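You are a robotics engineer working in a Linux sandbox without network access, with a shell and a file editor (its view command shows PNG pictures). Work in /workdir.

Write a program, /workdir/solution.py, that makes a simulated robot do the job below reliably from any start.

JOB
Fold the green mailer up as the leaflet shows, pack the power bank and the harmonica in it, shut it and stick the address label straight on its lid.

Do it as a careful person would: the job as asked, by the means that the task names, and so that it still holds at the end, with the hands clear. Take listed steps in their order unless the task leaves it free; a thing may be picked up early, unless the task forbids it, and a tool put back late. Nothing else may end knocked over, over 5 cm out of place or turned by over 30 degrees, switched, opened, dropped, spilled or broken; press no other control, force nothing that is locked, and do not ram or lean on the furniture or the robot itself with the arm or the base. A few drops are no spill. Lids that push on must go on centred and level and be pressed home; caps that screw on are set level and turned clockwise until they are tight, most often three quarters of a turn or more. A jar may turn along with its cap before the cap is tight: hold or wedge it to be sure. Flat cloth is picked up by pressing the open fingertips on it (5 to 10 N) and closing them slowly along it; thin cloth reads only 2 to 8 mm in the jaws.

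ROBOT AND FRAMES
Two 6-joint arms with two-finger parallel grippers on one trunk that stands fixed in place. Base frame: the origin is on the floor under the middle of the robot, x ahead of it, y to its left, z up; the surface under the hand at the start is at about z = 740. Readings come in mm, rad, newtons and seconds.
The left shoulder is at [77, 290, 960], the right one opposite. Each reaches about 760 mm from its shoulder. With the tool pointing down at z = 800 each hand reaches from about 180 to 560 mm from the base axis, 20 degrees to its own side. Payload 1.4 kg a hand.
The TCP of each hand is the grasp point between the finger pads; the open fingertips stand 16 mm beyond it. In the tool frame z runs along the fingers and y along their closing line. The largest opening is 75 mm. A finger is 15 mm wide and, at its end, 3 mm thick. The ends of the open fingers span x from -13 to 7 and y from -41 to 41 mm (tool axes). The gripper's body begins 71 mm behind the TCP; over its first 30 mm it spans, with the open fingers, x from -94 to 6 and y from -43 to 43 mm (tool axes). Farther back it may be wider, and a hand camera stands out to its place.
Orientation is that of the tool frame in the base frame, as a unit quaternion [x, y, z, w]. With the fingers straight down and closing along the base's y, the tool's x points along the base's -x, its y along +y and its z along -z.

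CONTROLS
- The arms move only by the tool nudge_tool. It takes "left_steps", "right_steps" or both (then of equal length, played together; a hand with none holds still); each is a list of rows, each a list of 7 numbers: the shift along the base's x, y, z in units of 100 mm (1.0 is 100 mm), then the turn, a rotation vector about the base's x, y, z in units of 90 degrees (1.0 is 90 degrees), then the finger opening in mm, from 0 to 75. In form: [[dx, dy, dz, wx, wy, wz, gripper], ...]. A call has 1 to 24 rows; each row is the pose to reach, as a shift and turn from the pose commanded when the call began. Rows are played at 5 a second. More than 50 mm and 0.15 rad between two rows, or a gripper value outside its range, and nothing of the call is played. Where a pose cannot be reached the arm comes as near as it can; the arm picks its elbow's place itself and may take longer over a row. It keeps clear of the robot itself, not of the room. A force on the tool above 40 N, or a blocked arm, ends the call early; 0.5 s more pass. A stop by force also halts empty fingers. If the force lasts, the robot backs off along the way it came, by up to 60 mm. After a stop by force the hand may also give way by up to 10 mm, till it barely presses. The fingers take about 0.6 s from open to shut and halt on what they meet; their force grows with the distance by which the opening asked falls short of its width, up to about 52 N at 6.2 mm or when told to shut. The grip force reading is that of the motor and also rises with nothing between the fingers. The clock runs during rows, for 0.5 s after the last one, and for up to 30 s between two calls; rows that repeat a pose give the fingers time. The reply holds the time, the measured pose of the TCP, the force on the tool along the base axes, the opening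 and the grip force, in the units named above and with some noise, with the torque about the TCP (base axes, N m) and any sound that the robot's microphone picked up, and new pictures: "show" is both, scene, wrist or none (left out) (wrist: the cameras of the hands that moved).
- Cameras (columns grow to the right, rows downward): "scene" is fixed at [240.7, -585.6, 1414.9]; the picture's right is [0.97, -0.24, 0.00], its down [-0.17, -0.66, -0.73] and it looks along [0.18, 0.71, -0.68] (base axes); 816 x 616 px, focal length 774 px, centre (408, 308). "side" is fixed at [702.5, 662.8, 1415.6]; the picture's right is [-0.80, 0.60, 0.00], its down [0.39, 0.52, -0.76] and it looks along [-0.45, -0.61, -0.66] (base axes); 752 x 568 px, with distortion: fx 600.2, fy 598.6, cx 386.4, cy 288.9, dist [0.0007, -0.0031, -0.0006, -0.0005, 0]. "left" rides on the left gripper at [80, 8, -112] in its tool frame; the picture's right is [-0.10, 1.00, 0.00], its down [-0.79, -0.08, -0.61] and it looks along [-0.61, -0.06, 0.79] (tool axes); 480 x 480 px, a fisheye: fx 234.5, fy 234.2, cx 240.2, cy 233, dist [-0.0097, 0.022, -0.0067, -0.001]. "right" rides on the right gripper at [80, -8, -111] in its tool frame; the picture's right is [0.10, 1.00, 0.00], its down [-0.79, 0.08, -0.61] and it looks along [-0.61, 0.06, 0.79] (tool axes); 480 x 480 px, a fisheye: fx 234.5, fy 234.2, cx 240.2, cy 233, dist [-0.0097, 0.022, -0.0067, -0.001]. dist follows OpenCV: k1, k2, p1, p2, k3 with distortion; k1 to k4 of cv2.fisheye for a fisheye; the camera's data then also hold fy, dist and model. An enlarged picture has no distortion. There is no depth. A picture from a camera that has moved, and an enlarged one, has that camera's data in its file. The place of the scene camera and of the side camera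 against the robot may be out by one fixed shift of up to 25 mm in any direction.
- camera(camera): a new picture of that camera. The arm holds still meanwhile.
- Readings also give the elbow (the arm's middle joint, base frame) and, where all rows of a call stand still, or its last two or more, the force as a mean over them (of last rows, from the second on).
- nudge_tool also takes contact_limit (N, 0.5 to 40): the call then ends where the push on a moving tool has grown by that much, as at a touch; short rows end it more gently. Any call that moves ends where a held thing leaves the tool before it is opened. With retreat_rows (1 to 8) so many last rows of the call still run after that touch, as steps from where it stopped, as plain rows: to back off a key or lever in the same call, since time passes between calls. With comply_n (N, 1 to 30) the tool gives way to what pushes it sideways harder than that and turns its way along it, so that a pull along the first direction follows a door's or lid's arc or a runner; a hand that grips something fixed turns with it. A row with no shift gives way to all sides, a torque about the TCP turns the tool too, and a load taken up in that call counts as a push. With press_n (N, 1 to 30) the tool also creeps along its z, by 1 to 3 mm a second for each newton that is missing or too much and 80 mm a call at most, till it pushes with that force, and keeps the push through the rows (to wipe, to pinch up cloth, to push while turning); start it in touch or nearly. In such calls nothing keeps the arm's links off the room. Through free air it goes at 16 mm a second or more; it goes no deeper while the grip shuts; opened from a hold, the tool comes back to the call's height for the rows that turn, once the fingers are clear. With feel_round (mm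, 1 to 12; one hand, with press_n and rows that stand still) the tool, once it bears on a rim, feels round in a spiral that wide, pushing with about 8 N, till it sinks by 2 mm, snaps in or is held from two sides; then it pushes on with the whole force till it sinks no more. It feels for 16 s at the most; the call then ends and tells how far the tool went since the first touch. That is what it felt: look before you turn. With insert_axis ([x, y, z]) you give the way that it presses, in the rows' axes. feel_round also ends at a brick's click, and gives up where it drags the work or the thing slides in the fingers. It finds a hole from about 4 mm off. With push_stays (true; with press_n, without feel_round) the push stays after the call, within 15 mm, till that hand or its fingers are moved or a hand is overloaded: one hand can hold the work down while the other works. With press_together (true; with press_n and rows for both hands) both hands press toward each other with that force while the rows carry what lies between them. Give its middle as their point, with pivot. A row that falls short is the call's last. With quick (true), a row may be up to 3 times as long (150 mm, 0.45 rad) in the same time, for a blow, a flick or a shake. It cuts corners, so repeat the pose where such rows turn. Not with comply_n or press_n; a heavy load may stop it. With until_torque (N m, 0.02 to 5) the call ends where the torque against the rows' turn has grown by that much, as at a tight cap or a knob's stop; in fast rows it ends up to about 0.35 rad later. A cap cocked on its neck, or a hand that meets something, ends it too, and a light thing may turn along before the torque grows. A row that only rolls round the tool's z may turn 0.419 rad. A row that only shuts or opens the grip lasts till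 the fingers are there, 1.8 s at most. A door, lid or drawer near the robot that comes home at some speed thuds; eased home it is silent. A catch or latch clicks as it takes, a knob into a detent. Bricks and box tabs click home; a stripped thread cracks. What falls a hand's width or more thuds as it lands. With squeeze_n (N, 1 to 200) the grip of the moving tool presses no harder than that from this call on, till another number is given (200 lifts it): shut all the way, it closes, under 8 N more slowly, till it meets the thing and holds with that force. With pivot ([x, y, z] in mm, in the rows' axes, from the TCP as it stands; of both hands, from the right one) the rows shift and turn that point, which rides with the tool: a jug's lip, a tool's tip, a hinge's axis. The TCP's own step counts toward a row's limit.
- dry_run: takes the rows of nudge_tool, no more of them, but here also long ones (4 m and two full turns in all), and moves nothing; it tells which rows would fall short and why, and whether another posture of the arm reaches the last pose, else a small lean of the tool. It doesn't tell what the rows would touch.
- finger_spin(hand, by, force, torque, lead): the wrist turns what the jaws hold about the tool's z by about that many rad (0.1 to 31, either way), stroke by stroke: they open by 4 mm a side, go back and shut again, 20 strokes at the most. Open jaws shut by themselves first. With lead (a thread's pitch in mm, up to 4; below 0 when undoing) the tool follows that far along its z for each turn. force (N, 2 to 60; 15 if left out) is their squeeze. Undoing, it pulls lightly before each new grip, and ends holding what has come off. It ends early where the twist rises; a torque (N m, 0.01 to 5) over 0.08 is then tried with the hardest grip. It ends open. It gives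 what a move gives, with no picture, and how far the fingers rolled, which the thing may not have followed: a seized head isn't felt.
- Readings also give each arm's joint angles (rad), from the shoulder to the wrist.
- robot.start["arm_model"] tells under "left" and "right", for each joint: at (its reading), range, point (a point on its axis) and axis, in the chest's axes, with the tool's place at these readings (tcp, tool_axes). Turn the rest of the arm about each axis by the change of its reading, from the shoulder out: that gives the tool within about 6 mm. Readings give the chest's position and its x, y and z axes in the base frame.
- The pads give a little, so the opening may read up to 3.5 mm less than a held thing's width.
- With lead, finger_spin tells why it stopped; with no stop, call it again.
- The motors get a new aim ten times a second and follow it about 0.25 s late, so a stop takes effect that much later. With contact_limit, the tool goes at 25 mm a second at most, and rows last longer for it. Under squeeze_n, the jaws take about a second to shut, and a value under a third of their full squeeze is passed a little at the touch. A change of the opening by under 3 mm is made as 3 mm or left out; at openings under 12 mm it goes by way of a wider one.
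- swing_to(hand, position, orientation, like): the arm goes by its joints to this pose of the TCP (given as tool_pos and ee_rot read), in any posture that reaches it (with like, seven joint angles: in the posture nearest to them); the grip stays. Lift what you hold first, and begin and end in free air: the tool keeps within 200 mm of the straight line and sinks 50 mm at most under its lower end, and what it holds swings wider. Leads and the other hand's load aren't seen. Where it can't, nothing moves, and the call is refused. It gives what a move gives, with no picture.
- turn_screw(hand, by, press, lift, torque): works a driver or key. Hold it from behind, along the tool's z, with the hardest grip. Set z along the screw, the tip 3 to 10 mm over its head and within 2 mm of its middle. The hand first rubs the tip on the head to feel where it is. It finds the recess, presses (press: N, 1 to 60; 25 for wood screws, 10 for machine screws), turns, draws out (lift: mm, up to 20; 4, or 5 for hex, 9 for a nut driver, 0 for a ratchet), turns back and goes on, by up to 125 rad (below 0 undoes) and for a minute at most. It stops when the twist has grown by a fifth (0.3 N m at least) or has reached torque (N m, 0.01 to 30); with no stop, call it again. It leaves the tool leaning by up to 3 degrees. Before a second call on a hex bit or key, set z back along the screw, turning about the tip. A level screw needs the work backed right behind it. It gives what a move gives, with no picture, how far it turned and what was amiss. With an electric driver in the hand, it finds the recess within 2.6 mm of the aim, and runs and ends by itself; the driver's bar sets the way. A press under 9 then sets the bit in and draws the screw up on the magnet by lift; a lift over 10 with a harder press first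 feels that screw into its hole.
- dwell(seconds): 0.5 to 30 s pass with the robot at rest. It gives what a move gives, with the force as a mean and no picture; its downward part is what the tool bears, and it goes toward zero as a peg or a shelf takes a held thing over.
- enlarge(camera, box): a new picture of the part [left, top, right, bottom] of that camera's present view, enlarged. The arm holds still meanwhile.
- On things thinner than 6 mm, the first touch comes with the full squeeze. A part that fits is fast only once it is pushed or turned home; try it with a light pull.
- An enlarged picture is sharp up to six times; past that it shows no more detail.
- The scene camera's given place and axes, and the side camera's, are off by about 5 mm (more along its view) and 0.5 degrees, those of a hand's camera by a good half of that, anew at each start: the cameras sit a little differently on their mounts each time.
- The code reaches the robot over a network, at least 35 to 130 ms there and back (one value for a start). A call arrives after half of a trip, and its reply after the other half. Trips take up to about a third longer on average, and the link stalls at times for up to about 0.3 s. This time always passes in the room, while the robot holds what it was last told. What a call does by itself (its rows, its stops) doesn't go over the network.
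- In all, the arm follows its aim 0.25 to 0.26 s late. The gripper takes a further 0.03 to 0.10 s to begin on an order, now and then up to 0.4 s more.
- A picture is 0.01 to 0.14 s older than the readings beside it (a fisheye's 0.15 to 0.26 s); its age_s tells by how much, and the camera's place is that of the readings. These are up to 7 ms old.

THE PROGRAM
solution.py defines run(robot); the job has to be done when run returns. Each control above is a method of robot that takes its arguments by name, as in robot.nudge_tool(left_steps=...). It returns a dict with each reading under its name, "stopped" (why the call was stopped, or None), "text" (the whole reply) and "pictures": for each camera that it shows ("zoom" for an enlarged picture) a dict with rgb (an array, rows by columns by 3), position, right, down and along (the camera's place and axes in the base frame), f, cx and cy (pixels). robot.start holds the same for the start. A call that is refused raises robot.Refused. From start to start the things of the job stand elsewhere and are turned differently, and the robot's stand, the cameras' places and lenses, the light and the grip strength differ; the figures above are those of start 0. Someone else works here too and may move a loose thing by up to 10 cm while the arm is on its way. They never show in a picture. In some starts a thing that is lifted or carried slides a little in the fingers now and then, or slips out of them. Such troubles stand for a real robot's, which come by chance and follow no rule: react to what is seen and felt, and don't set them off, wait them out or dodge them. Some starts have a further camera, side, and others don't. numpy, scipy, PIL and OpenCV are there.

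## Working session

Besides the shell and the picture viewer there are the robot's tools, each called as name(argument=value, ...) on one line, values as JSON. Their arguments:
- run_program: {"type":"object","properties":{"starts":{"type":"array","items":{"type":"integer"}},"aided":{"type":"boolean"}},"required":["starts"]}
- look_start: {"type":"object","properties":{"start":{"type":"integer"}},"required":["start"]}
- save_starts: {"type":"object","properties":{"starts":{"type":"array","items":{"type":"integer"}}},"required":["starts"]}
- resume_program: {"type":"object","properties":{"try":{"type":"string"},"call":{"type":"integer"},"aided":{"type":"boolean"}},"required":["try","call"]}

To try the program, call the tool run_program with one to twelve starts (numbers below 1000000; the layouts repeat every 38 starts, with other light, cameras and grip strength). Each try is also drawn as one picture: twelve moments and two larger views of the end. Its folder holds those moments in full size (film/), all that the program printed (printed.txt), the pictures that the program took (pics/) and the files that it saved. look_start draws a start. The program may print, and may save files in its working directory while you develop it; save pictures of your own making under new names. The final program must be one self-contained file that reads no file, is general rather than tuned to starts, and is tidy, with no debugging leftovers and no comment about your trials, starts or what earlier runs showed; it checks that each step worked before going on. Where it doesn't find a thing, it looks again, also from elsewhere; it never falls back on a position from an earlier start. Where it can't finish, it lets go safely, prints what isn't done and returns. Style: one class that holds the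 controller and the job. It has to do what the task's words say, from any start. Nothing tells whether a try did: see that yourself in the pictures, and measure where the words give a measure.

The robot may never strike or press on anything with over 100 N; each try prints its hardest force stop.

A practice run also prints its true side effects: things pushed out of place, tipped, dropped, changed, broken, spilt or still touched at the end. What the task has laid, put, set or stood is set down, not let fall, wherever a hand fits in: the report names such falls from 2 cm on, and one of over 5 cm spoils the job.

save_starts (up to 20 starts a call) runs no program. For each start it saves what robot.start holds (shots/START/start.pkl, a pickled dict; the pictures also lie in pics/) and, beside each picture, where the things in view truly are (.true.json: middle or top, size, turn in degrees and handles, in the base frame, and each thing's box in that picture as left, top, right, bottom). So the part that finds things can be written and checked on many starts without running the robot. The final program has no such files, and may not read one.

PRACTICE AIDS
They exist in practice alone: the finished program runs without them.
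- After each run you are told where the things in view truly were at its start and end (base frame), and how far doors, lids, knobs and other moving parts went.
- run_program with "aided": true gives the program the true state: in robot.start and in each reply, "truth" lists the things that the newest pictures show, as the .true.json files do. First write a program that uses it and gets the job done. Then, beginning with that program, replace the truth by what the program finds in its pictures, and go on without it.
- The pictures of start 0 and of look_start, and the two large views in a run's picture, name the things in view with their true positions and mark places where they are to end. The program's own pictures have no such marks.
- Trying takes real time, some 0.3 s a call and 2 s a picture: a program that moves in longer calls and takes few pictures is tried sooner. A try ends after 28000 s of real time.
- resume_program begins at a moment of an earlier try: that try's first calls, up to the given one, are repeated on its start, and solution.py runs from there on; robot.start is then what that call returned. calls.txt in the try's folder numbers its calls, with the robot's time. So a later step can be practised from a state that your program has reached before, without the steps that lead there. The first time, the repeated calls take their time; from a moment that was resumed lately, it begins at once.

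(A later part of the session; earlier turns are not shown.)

```bash
cd /workdir; cd dev; ls -t | head -20; grep -n "def " job.py
```

```text
job.py
p10.py
__pycache__
p9.py
p8.py
p7.py
core.py
p6.py
m3.py
job_v14.py
core_v14.py
p5.py
final_075.py
final.py
build.py
final_v13.py
job_v13.py
core_v13.py
wrap.py
p4.py
25:def rest_after(most):
30:def wrapped(angle):
34:def between(angle, table):
44:    def at(self, hand, point, heading, lean_x=0.0, lean_y=0.0):
50:    def toward(self, hand, vector):
53:    def local(self, hand, point=None):
57:    def folded(self, angles):
63:    def creased(self, name, angle):
67:    def ready(self, hand, vantage=READY):
71:    def press(self, hand, pose, force):
78:    def ease(self, hand, *poses, step=12):
85:    def hold(self, hand, point, attitude, force=18, over=75, height=CARD):
90:    def let_go(self, hand, over=75):
94:    def lift(self, hand, edge, y, radius, attitude, angle, radial=6.0):
96:        def pose(x, z, t=0):
126:    def finger_pose(self, hand, point, attitude, opening, roll=0.0):
132:    def drive(self, hand, row, values, push, most, chunk=4, within=2):
148:    def release(self, hand, row, values, push):
154:    def sweep(self, hand, name, on, path, last, push, most, clear, enter=None, leave=None, wait=0):
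158:        def row(angle, beside=None, back=0.0):
181:    def above(self, hand, x, y, z, heading, lean_x=0.0, lean_y=0.0):
186:    def park(self, hand):
189:    def upright(self, hand, point, outward=0.0):
197:    def loosen(self, shift, angle, folds=()):
203:    def find_blank(self, view):
220:    def survey(self):
235:    def calibrate(self):
246:    def chart(self, views):
267:    def footprint(self, name, margin=0.0):
271:    def spot(self, name, views, doubt=0.0, within=450):
284:    def search(self, name):
303:    def sight(self, hand, name):
318:    def ease_of(self, hand, pose, opening):
326:    def site(self, stage, hand, x, before):
343:    def plan(self):
356:    def route(self, goal):
358:        def path(shift, spin, wait, shares):
364:        def cost(choice):
385:    def touch_points(self, path, points):
398:    def slide(self, path, points, height=CARD, force=7.0, outward=0.0):
423:    def bring(self):
454:    def grasp(self, place, lean, height=TABLE):
458:    def best_grasp(self, name, leans, place=None, hand=None):
465:    def draw_in(self, name, leans):
488:    def holds(self, hand, name):
491:    def fetch(self, name, leans, wanted=None):
528:    def lay(self, hand, name, pose):
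540:    def free_places(self, name, hand, gap):
542:        def crowding(place):
556:    def put_aside(self, name, needed):
584:    def start_back(self, hand):
590:        def pose(x, z=0.0, angle=0.0):
594:        def row(angle):
615:    def sweep_back(self, hand, angle, wait=0):
625:    def start_front(self, hand, place):
629:        def on_lid(angle):
632:        def pose(angle, raised=0.0):
659:    def crease_front(self, hand):
660:        def row(angle):
677:    def crease_ear(self, hand, wall):
688:    def riding(self, name, pose, nominal, actual):
692:    def front_grip(self, hand, angle=90.0):
696:    def take(self, hand, pose, opening=36, thickest=8):
706:    def drop(self, hand):
712:    def take_front(self, hand):
719:    def set_down(self, hand, force=14):
724:    def raise_back(self, hand):
728:        def pose(wall, ear):
738:    def straighten_wing(self, hand):
742:        def pose(angles):
753:    def side_row(self, hand, total, back=0.0):
767:    def carry(self, place, height):
775:    def start_side(self, hand):
795:    def rolled(self, hand):
799:    def roll_side(self, hand):
818:    def latch(self, hand):
820:        def pose(z):
844:    def seat(self, hand):
846:        def pose(z):
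856:    def follow(self, hand):
863:    def pack(self, name):
870:        def beside(out, front, up):
887:    def packed(self, name):
890:    def fold_tuck(self, hand):
892:        def pose(lid, tuck):
911:    def fold_wing(self, hand):
916:        def row(angle, back=0.0):
938:    def tuck_row(self, hand, lid, tuck, out, off=3.0):
944:    def crease_lid(self, hand):
946:        def row(lid, off=3.0):
960:    def tuck_is_in(self):
970:    def shut(self, hand):
974:        def on_lid(key, angle, x, out, attitude, off=2.5):
978:        def bearing(angle, force, off=2.5):
982:        def pressing(angle, off=2.5):
1025:    def label_pinch(self, label, slope, flip, y=-27.0, z=0.0):
1030:    def label_grip(self, hand):
1034:        def ease(slope, flip):
1043:    def turn_for_label(self, hand, flip):
1045:        def ease(place):
1065:    def take_label(self, hand, slope, flip):
1067:        def label():
1100:    def stick_label(self, hand):
1112:    def lay_label(self, hand, slope, flip):
1116:        def pose(middle, far, over=0.0):
1140:    def see(self):
1159:    def steady(self, hand=None, how=None):
1179:    def bring_home(self, hand, slack=32):
1189:    def put_back(self, hand):
1197:    def back_off(self):
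1205:    def attempt(self, what, done, action, *arguments, holder=(None, None)):
1227:    def beyond(self, name, angle):
1230:    def fold_walls(self):
1242:    def fold_ears(self, hand):
1247:    def fold_sides(self):
1261:    def pack_things(self):
1265:    def close_lid(self):
1274:    def label_lid(self):
1277:    def find_room(self):
1292:    def run(self):
```

```bash
cd /workdir/dev; sed -n 1020,1330p job.py
```

```text
        self.let_go(other, 50)
        self.trace("lid down", hand)
        self.let_go(hand, 50)
        self.trace("lid free", hand)

    def label_pinch(self, label, slope, flip, y=-27.0, z=0.0):
        """The pose of fingers that come down on a label's near end at a slope, one above it and one below."""
        level = np.array([[1, 0, 0], [0, 0, 1], [0, -1, 0.0]]) @ turn(np.pi * flip * UP)
        return label @ frame([0, y, z], turn([-slope * DEG, 0, 0]) @ level)

    def label_grip(self, hand):
        """The easiest way to take the label: the fingers' slope, and which of them is on top."""
        label, feeder = placed(self.places["label"], THINGS["label"][3]), self.obstacles.pop("feeder")

        def ease(slope, flip):
            pinch = self.label_pinch(label, slope, flip)
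            poses = frame(UP * 25) @ pinch @ frame([0, 0, -60]), pinch, frame(label[:3, :3] @ [0, 29, 62]) @ pinch
            return min(12, *(self.ease_of(hand, pose, 38) for pose in poses)) - abs(slope - 50) / 3 - 7 * flip

        best = max(((slope, flip) for slope in (38, 44, 50, 56, 62, 70) for flip in (0, 1)), key=lambda grip: ease(*grip))
        self.obstacles["feeder"] = feeder
        return best

    def turn_for_label(self, hand, flip):
        """Slides the shut mailer, if need be, to where the hand can lay the label on it."""
        def ease(place):
            lid = placed(place, TABLE + 58.6) @ frame([20, 0, 0])
            return min(self.ease_of(hand, self.label_pinch(lid, 50, flip, y, z), 12) for y, z in ((0, 90), (-24, 16)))

        room = distance_from(self.behind | drawn([self.footprint("label")]))
        for _ in range(3):
            here = self.state[BOX_AT].copy()
            if ease(here) > 3:
                return
            places = sorted((here + [x, y, yaw] for x in (0, 30) for y in (-80, -40, 0, 40) for yaw in range(-20, 41, 5)),
                            key=lambda place: np.linalg.norm((place - here) * [1, 1, 3]))
            goal = next((place for place in places if on_map(room, laid(rectangle(-105, 105, -60, 60), place)).min() > 90
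                         and ease(place) > 11), None)
            if goal is None:
                return
            self.slide(np.linspace(here, goal, 16), {key: np.array([SIDE[key] * 80.0, 5]) for key in HANDS}, 58.6, 11, 16)
            for key in HANDS:
                self.move(key, frame(UP * 40) @ self.goal[key])
            self.see()

    def take_label(self, hand, slope, flip):
        """Pinches the label's free end and peels the label off its feeder."""
        def label():
            return placed(self.places["label"], THINGS["label"][3])

        over = self.upright(hand, apply(label(), [0, 15, 95]))
        self.move(hand, frame(UP * 20) @ over, over, opening=60, rest=2)
        unseen = self.sight(hand, "label") is None
        if unseen:
            self.search("label")
        self.move(hand, frame(UP * 25) @ self.label_pinch(label(), slope, flip, z=1) @ frame([0, 0, -60]), opening=38, rest=2)
        if self.sight(hand, "label") is None and unseen:
            raise Unfinished("the label is not on its feeder")
        feeder = self.obstacles.pop("feeder")
        try:
            pinch = self.label_pinch(label(), slope, flip, z=1)
            self.move(hand, pinch @ frame([0, 0, -30]), step=12)
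            self.settle(hand)
            self.move(hand, pinch @ frame([0, 0, 1]), step=8)
            self.settle(hand)
            self.trace("at label", hand)
            self.play({hand: [(pinch @ frame([0, 0, z]), opening, None)
                              for z, opening in ((1, 30), (1, 24), (0, 16), (-2, 8), (-3, 0), (-3, 0), (-3, 0))]}, False)
            openings = [self.call("dwell", seconds=0.5)[f"{hand}_opening"] for _ in range(5)]
            self.trace("label pinched", hand, openings)
            if np.mean(openings) < 0.1:
                self.move(hand, self.goal[hand], opening=38, rest=2, free=False)
                self.move(hand, pinch @ frame([0, 0, -60]), step=10)
                raise Unfinished("the label is not between the fingers")
            self.move(hand, frame(label()[:3, :3] @ [0, 29, 62]) @ pinch @ frame([0, 0, -3]), step=4, free=False)
            self.move(hand, frame(UP * 35) @ self.goal[hand], free=False)
            self.trace("label peeled", hand, self.reply[f"{hand}_opening"])
        finally:
            self.obstacles["feeder"] = feeder

    def stick_label(self, hand):
        slope, flip = self.label_grip(hand)
        self.trace("label grip", None, slope, flip)
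        self.turn_for_label(hand, flip)
        self.take_label(hand, slope, flip)
        self.lay_label(hand, 50, flip)
        self.move(hand, self.at(hand, (30, -20, 150), -80, 10, -10), opening=75, rest=3)
        spots = laid(np.dstack(np.meshgrid(np.arange(2, 39, 4), np.arange(-32, 33, 4))), self.state[BOX_AT])
        cover = on_map(self.evidence([self.look(hand)], "white", TABLE + 58.6), spots).mean()
        self.trace("label cover", None, cover)
        self.labelled = cover > -0.3

    def lay_label(self, hand, slope, flip):
        """Sets the label's far end on the lid, lays it down toward the fingers and lets the other hand press it on."""
        other, place = OTHER[hand], self.box() @ frame([20, 0, 58.6])

        def pose(middle, far, over=0.0):
            angles = np.array([slope, middle, far]) * DEG
            return self.label_pinch(place, slope, flip, 42 - np.cos(angles) @ [16, 28, 28], over + np.sin(angles) @ [16, 28, 28])

        self.move(hand, pose(slope + 4, slope + 5, 40), pose(slope + 4, slope + 5, 8), step=15, free=False)
        self.settle(hand)
        self.move(hand, pose(slope + 4, slope + 5), pose(0.7 * slope, 0.5 * slope), pose(0.4 * slope, 0), pose(8, 0), step=3, free=False)
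        self.trace("label down", hand)
        self.hold(other, (-20, 26), (0, 32, 10), 7, over=40, height=58.6)
        self.trace("label held", other)
        self.move(hand, self.goal[hand], opening=12, rest=2, free=False)
        self.trace("label open", hand)
        self.move(hand, frame(self.toward(hand, [0, -35, 6])) @ self.goal[hand], self.goal[hand] @ frame([0, 0, -80]), step=4, free=False)
        self.trace("label left", hand)
        self.move(hand, frame(self.toward(hand, [170, 0, 30])) @ self.goal[hand])
        self.ease(other, frame(UP * 15) @ self.tip(other))
        for x, y in ((0, 0), (0, -28), (-18, -30), (18, -30), (18, 0), (18, 30), (-18, 30), (-18, 0)):
            self.press(other, self.at(other, (-20 + x, y, 58.6), 0, 32, 0), 7)
            self.trace("pressed", other)
            self.ease(other, frame(UP * 12) @ self.tip(other))
        self.let_go(other, 50)

    # ---- the job

    def see(self):
        """Looks at the mailer with each free hand, and again from elsewhere if it is not as expected."""
        hands, expected, views = [hand for hand in HANDS if hand != self.holder[0]], self.state.copy(), []
        vantage = self.ready
        for _ in range(3):
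            for hand in hands:
                vantage(hand)
            views, self.state = views[-len(hands):] + [self.look(hand) for hand in hands], expected.copy()
            if self.fit_mailer(views, self.seen, len(hands) < 2) < 0.5:
                vantage, self.state = self.ready if vantage == self.park else self.park, expected.copy()
            elif vantage == self.ready and len(views) == len(hands) and abs(self.state - expected).max() > 18:
                vantage = functools.partial(self.ready, vantage=NEARER)
            else:
                self.seen = self.state.copy()
                for hand in hands if vantage != self.ready else ():
                    self.ready(hand)
                return
        raise Unfinished("the mailer is lost from sight")

    def steady(self, hand=None, how=None):
        """Has a hand pin the mailer down or hold its front wall, or neither."""
        before = self.holder
        if (hand, how) == before and not (how == "front" and self.reply[f"{hand}_opening"] < 1):
            return
        self.holder = None, None
        if before[1] == "front":
            self.drop(before[0])
        elif before[0]:
            self.let_go(before[0], 85)
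        if before[0]:
            self.see()
        if how == "front":
            self.take_front(hand)
        elif hand:
            self.hold(hand, *PINS[how], 24 if how == "flap" else 20, over=80)
        self.holder = hand, how
        if hand:
            self.see()

    def bring_home(self, hand, slack=32):
        """Carries the mailer by its front wall to where the present stage is done, if it is too far from there."""
        if self.home is not None and np.linalg.norm((self.home - self.state[BOX_AT]) * [1, 1, 4]) > slack:
            self.steady(hand, "front")
            self.carry(self.home, 8)
            self.set_down(hand)
            self.follow(hand)
            self.trace("brought home", hand)
            self.see()

    def put_back(self, hand):
        """Returns the thing in the hand, if any, to where it was taken."""
        if hand in self.carried:
            name, pose = self.carried.pop(hand)
            rise = self.goal[hand][2, 3] - pose[2, 3] + 40 * self.boxed
            self.move(hand, frame(UP * 40 * self.boxed) @ self.goal[hand], frame(UP * rise) @ pose, step=15, free=False)
            self.lay(hand, name, pose)

    def back_off(self):
        """Lets go and takes both hands away."""
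        self.holder = None, None
        for hand in HANDS:
            for action in (self.put_back, self.drop, lambda hand: self.move(hand, frame(UP * 40) @ self.goal[hand]), self.park):
                with contextlib.suppress(Unfinished):
                    action(hand)

    def attempt(self, what, done, action, *arguments, holder=(None, None)):
        """Does a step, and does it again if a look shows that it didn't work."""
        slack = 32
        for again in range(3):
            if done():
                break
            if again:
                print(f"Trying again to {what}.")
            self.trace("STEP", None, what)
            try:
                self.bring_home(holder[0] or "left", slack)
                self.steady(*holder)
                action(*arguments)
            except Unfinished as trouble:
                self.trace("TROUBLE", None)
                print(f"Backing off: {trouble}.")
                self.back_off()
                slack = 12
            self.see()
        if not done():
            raise Unfinished(f"could not {what}")

    def beyond(self, name, angle):
        return lambda: self.fold(name) > angle

    def fold_walls(self):
        hand = self.first
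        self.see()
        self.attempt("lift the back wall", self.beyond("back", 8), self.start_back, hand, holder=(OTHER[hand], "middle"))
        self.attempt("raise the back wall", self.beyond("back", 30), self.sweep_back, hand, 97, holder=(OTHER[hand], "middle"))
        self.attempt("raise the front wall", self.beyond("front", 35), self.start_front, "right", self.sites["walls"])
        self.home = self.sites["walls"]
        self.attempt("crease the front wall", self.beyond("front", 76), self.crease_front, "right", holder=("left", "base"))
        self.attempt("crease the back wall", self.beyond("back", 70), self.sweep_back, "right", 162, 5, holder=("left", "flap"))
        for hand in HANDS[::-1]:
            self.fold_ears(hand)

    def fold_ears(self, hand):
        for wall in ("back", "front"):
            self.attempt(f"turn the {hand} {wall} ear in", self.beyond(f"{hand} {wall} ear", 70), self.crease_ear, hand, wall,
                         holder=(OTHER[hand], "front"))

    def fold_sides(self):
        for hand in HANDS:
            holder = OTHER[hand], "front"
            self.steady(*holder)
            self.fold_ears(hand)
            self.attempt(f"flatten the {hand} wing", lambda: self.fold(f"{hand} wing") < 6, self.straighten_wing, hand, holder=holder)
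            self.attempt(f"raise the {hand} side", self.beyond(f"{hand} outer", 14), self.start_side, hand, holder=holder)
            self.attempt("set the back wall upright", self.beyond("back", 80), self.raise_back, hand, holder=holder)
            self.attempt(f"latch the {hand} side", lambda: self.rolled(hand) and self.latched[hand] > 1, self.roll_side, hand, holder=holder)
        self.home = self.sites["lid"]
        self.bring_home("left")
        self.steady()
        self.boxed = True

    def pack_things(self):
        for name in ITEMS:
            self.attempt(f"pack the {name}", lambda: self.packed(name), self.pack, name)

    def close_lid(self):
        for hand in HANDS:
            self.attempt(f"fold the {hand} wing", self.beyond(f"{hand} wing", 76), self.fold_wing, hand, holder=(OTHER[hand], "front"))
        self.attempt("fold the tuck flap", self.beyond("tuck", 48), self.fold_tuck, "right", holder=("left", "front"))
        self.bring_home("left")
        self.home = None
        self.attempt("crease the lid", self.beyond("lid", 20), self.crease_lid, "right")
        self.attempt("shut the lid", self.beyond("lid", 85), self.shut, "right")

    def label_lid(self):
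        self.attempt("stick the label on", lambda: self.labelled, self.stick_label, "right")

    def find_room(self):
        for tries_left in (2, 1, 0):
            try:
                self.survey()
                self.plan()
                self.bring()
                self.calibrate()
                return self.bring()
            except Unfinished as trouble:
                self.trace("TROUBLE", None)
                if not tries_left:
                    raise
                print(f"Looking over the table again: {trouble}.")
                self.back_off()

    def run(self):
        stages = [("placing the flat mailer", self.find_room), ("folding its front and back", self.fold_walls),
                  ("folding its sides", self.fold_sides), ("packing", self.pack_things), ("shutting the lid", self.close_lid),
                  ("labelling", self.label_lid)]
        for k, (_, stage) in enumerate(stages):
            try:
                stage()
            except (Unfinished, ValueError) as trouble:
                self.back_off()
                print(f"Stopped: {trouble}. Not done: {', '.join(name for name, _ in stages[k:])}.")
                return
        print("The mailer is folded, packed, shut and labelled.")
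```

```bash
cd /workdir/dev; grep -n "def " core.py; sed -n '/def play/,/def track/p' core.py
```

```text
44:def mirrored(points):
48:def blank_panels():
80:def prism(outline, cut):
90:def branch(name):
109:def unit(v):
114:def skew(v):
118:def turn(vector):
126:def turn_of(matrix):
130:def frame(position=(0, 0, 0), axes=np.eye(3)):
136:def hinge(point, vector):
141:def inverse(t):
145:def apply(t, points):
149:def angle_between(a, b):
153:def blend(a, b, share):
158:def hold_at(point, heading, lean_x=0.0, lean_y=0.0):
165:def project(lens, local):
177:def disc(radius):
181:def rectangle(left, right, near, far):
185:def laid(outline, place):
192:def on_map(cells, points):
196:def shortfall(value, least, scale):
201:def drawn(outlines, origin=GRID[0, 0], shape=GRID.shape[:2]):
209:def distance_from(cells):
213:def best_place(layers, yaws, allowed=True):
230:def best_rectangle(evidence, centre):
244:def placed(place, height=TABLE):
248:def sample(image, pixels):
252:def inside(outline, points):
261:def hand_balls(opening):
276:def block_gaps(block, balls):
286:def cast(frames, names, eye, rays, behind=None):
301:def rays_through(lens, pixels):
312:    def __init__(self, robot):
345:    def trace(self, *what):
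350:    def chain(self, hand, q):
359:    def solve(self, hand, tip, seed, limits):
378:    def weight_torques(self, hand, q):
386:    def joint_errors(self, hand, q, way, state):
390:    def foot(self, hand, state):
394:    def correction(self, hand, q, way, state):
399:    def read_tool(self, hand):
402:    def tip(self, hand):
407:    def motors_for(self, hand, tip, seed):
418:    def arm_balls(self, hand, q, opening):
427:    def blocks(self, hand):
431:    def leaned_clear(self, hand, pose, opening):
447:    def call(self, control, **arguments):
453:    def note(self, reply):
463:    def learn_lag(self, hand):
473:    def aims(self, hand, track):
492:    def play(self, tracks, free=True, rest=1, **options):
507:    def spaced(self, rows, longest=42):
520:    def send(self, rows, options):
547:    def track(self, hand, poses, step, opening=None, push=None):
549:        def rounded(pose, least):
568:    def move(self, hand, *poses, step=25.0, opening=None, push=None, free=True, rest=1, **options):
571:    def settle(self, hand, within=1.0):
578:    def swing(self, hand, tip):
590:    def view_of(self, hand, picture):
612:    def look(self, hand):
615:    def camera_pose(self, view, state):
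620:    def camera_slopes(self, view, state):
633:    def box(self, state=None):
637:    def fold(self, name):
640:    def panel_frames(self, state):
647:    def edge_points(self, frames, eye):
662:    def find_edges(self, view, camera, frames, reach):
664:        def hits(pixels):
688:    def point_slopes(self, frames, points, owners):
702:    def absorb(self, view, reaches=(8, 5, 3, 2.5, 2.5), guess=None):
710:        def camera_at(x):
736:    def sight_lines(self, view):
753:    def agreement(self, lines, state, names=NAMES, behind=itertools.repeat(None)):
761:    def climb(self, lines, state, steps):
774:    def turn_folds(self, lines, state, expected, trusts):
781:            def worth(*angles):
797:    def fit_mailer(self, views, before, held):
799:        def fitted(start):
809:        def worth(state):
825:    def from_above(self, view, image, height=TABLE):
831:    def evidence(self, views, kind, height):
841:    def learn_table(self, views):
848:    def shades(self, view):
854:    def colour(self, view, kind):
856:        def within(values, low, high, blur):
873:    def match_blank(self, view):
878:    def outline(self, name, margin=0.0):
882:    def match_thing(self, name, views, allowed):
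896:    def fit_thing(self, name, view, place):
    def play(self, tracks, free=True, rest=1, **options):
        """Plays tracks of equal length for one or both hands."""
        hands = list(tracks)
        planned = {hand: self.aims(hand, tracks[hand]) for hand in hands}
        rows = self.spaced([dict(zip(hands, row)) for row in zip(*planned.values())])
        rows += rows[-1:] * rest
        for first in range(0, len(rows), 24):
            if not self.send(rows[first:first + 24], options):
                return False
        for hand in hands:
            self.goal[hand] = tracks[hand][-1][0]
            if free:
                self.learn_lag(hand)
        return True

    def spaced(self, rows, longest=42):
        """The rows, with more put in wherever a step would be too long."""
        result, last = [], dict(self.aim)
        for row in rows:
            parts = 1
            for hand in row:
                a, b = self.chain(hand, last[hand])[0], self.chain(hand, row[hand][0])[0]
                parts = max(parts, np.linalg.norm(b[:3, 3] - a[:3, 3]) / longest, angle_between(a, b) / 0.13)
            for share in np.linspace(0, 1, int(np.ceil(parts)) + 1)[1:]:
                result.append({hand: (last[hand] + share * (row[hand][0] - last[hand]), *row[hand][1:]) for hand in row})
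            last = {hand: row[hand][0] for hand in row}
        return result

    def send(self, rows, options):
        steps = {}
        for hand in rows[0]:
            start, steps[f"{hand}_steps"] = self.command[hand], []
            for row in rows:
                pose = self.chain(hand, row[hand][0])[0]
                step = np.r_[(pose[:3, 3] - start[:3, 3]) / 100, turn_of(pose[:3, :3] @ start[:3, :3].T) / (np.pi / 2)]
                steps[f"{hand}_steps"].append([*map(float, step), float(row[hand][2])])
        reply = self.call("nudge_tool", **steps, **options)
        for hand in rows[0]:
            self.aim[hand], self.way[hand], self.grip[hand] = rows[-1][hand]
            self.command[hand] = self.chain(hand, self.aim[hand])[0]
        short = [hand for hand in HANDS if reply["stopped"] or f"{hand} hand out of reach" in reply["text"]]
        self.trace("NOTE", None, *[line[:130] for line in reply["text"].split("\n") if "row" in line and short])
        meant = {hand: (self.aim[hand], self.way[hand], self.grip[hand]) for hand in HANDS}
        for hand in short:
            self.command[hand], self.aim[hand] = self.read_tool(hand), self.joints[hand]
        if "left the tool" in (reply["stopped"] or ""):
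            done = min(int(re.search(r"row (\d+)", reply["stopped"])[1]), len(rows) - 1)
            rest = self.spaced([{**meant, **row} for row in rows[done:]], 12)
            return all(self.send(rest[first:first + 24], options) for first in range(0, len(rest), 24))
        for hand in short:
            self.goal[hand] = self.tip(hand)
        if reply["stopped"]:
            raise Unfinished("a hand met something")
        return not short

    def track(self, hand, poses, step, opening=None, push=None):
```

```bash
cd /workdir/runs/076_start246; ls | head -30; tail -42 log.txt | cut -c1-260; sed -n '1010,1040p' calls.txt | cut -c1-200
```

```text
calls.txt
ck_1016.pkl
ck_1042.pkl
ck_1063.pkl
ck_1098.pkl
ck_441.pkl
ck_473.pkl
ck_501.pkl
ck_514.pkl
ck_545.pkl
ck_567.pkl
ck_601.pkl
ck_633.pkl
ck_653.pkl
ck_686.pkl
ck_705.pkl
ck_717.pkl
ck_731.pkl
ck_776.pkl
ck_790.pkl
ck_830.pkl
ck_864.pkl
ck_888.pkl
ck_912.pkl
ck_942.pkl
ck_960.pkl
ck_979.pkl
film
film.png
log.txt
#1000 both 67 err [ 2.1 -0.1 -5.7] {tuck:111,lid:72,Rwing:95,Lwing:93} box(-2, -7, 0, 0)
#1001 held err [ 1.2  0.0 -4.2] {tuck:111,lid:72,Rwing:95,Lwing:93} box(-2, -7, 0, 0)
#1002 tuck left err [0.1 4.8 1.7] {lid:79,tuck:99,Lwing:93,Rwing:95} box(-5, -10, 1, 0)
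     80 -10.04 3 err [  8.7  -9.7 -10.0] {lid:86,tuck:93,Rwing:95,Lwing:93} box(-9, -15, 3, 0)
     92 2.64 1.19 err [ 4.1 -1.0  2.6] {lid:91,tuck:89,Rwing:95,Lwing:93} box(-9, -15, 3, 0)
     92 2.67 1.67 err [ 3.9 -0.9  2.7] {lid:91,tuck:89,Rwing:95,Lwing:93} box(-9, -15, 3, 0)
     92 2.56 2.15 err [ 3.9 -0.9  2.6] {lid:91,tuck:89,Rwing:95,Lwing:93} box(-9, -15, 3, 0)
     92 2.55 2.61 err [ 4.0 -0.9  2.5] {lid:91,tuck:89,Rwing:95,Lwing:93} box(-9, -15, 3, 0)
     92 2.44 3.07 err [ 4.0 -0.9  2.4] {lid:91,tuck:89,Rwing:95,Lwing:93} box(-9, -15, 3, 0)
#1008 lid down err [ 4.0 -0.9  2.4] {lid:91,tuck:89,Rwing:95,Lwing:93} box(-9, -15, 3, 0)
#1010 lid down err [ 3.3 -0.1  2.6] {lid:92,tuck:88,Rwing:95,Lwing:93} box(-9, -14, 3, 0)
#1012 lid free err [ 1.5 -0.0  0.3] {Lwing:93,Rwing:95,lid:99} box(-9, -14, 3, 0)
#1016 see [399.1 -37.5 -86.6] moved [-9.5  7.4  2.2] {lid:86,tuck:93,Rwing:96,Lwing:89} 0.65 [107, 92] ERR [ 5.1 -1.5 -0.2] TRUE{'lid': 99}
#1016 t1807 STEP stick the label on
#1016 t1807 label grip 62 0
#1018 t1814 label 0.85 [1.2 1.0 1.2 0.9 1.4 1.5 1.5 1.4] 0.02
  sight label 4.5 [ 0.4 -4.7 -0.5]
#1020 t1818 label 0.7 [1.2 1.1 1.2 1.1 2.1 2.2 2.1 2.2] 0.03
  sight label 3.0 [ 2.7 -6.7 -0.2]
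#1027 at label err [0.9 0.1 0.4] {Lwing:93,lid:92,tuck:88} box(-2, -5, 1, 0)
#1028 t1828 NOTE stopped in row 6 (right hand): the force on the tool passed its limit at 44 N (the readings are from after the stop); the commande
#1028 t1828 TROUBLE a hand met something
#1042 see [399.6 -37.7 -86.5] moved [ 0.5 -0.2  0.1] {lid:86,tuck:94,Rwing:96,Lwing:89} 0.63 [113, 79] ERR None 
#1042 t1850 STEP stick the label on
#1042 t1850 label grip 62 0
#1044 t1857 label 0.16 [   8.0 -384.0 -140.0]
  sight label None None
#1046 t1863 label 0.13 [ 436.0 -412.0  155.0]
#1048 t1866 label 0.47 [ 448.0 -692.0  -40.0]
#1049 t1869 TROUBLE the right hand cannot reach [ 403.0 -704.0  898.0]
#1063 see [399.8 -37.6 -86.5] moved [ 0.2  0.1 -0.0] {lid:86,tuck:95,Rwing:97,Lwing:88} 0.63 [119, 79] ERR None 
#1063 t1890 STEP stick the label on
#1063 t1890 label grip 38 0
#1065 t1896 label 0.24 [ 468.0 -728.0  -25.0]
  sight label None None
#1067 t1901 label 0.15 [ 436.0 -412.0  155.0]
#1069 t1905 label 0.32 [ 488.0 -672.0    5.0]
#1071 t1908 label 0.39 [ 580.0 -600.0 -105.0]
#1073 t1911 label 0.4 [ 464.0 -728.0  -40.0]
#1074 t1915 TROUBLE the right hand cannot reach [ 397.0 -718.0  889.0]
#1088 see [399.6 -37.6 -86.6] moved [-0.2  0.0 -0.0] {lid:86,tuck:95,Rwing:97,Lwing:88} 0.64 [105, 91] ERR None 
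END 1098 1952.4
1010 1797.6 s nudge_tool
1011 1800.0 s nudge_tool
1012 1804.2 s nudge_tool
1013 1805.7 s nudge_tool
1014 1807.1 s nudge_tool
1015 1807.2 s camera
1016 1807.3 s camera
1017 1814.5 s nudge_tool
1018 1814.6 s camera
1019 1818.2 s nudge_tool
1020 1818.3 s camera
1021 1820.2 s nudge_tool
1022 1821.2 s nudge_tool
1023 1822.2 s nudge_tool
1024 1823.2 s nudge_tool
1025 1824.8 s nudge_tool
1026 1825.8 s nudge_tool
1027 1826.8 s nudge_tool
1028 1828.5 s nudge_tool
1029 1829.9 s nudge_tool
1030 1831.1 s nudge_tool
1031 1832.9 s nudge_tool
1032 1834.2 s nudge_tool
1033 1836.4 s nudge_tool
1034 1837.8 s nudge_tool
1035 1839.0 s nudge_tool
1036 1840.8 s nudge_tool
1037 1842.0 s nudge_tool
1038 1845.6 s nudge_tool
1039 1848.3 s nudge_tool
1040 1850.3 s nudge_tool
```

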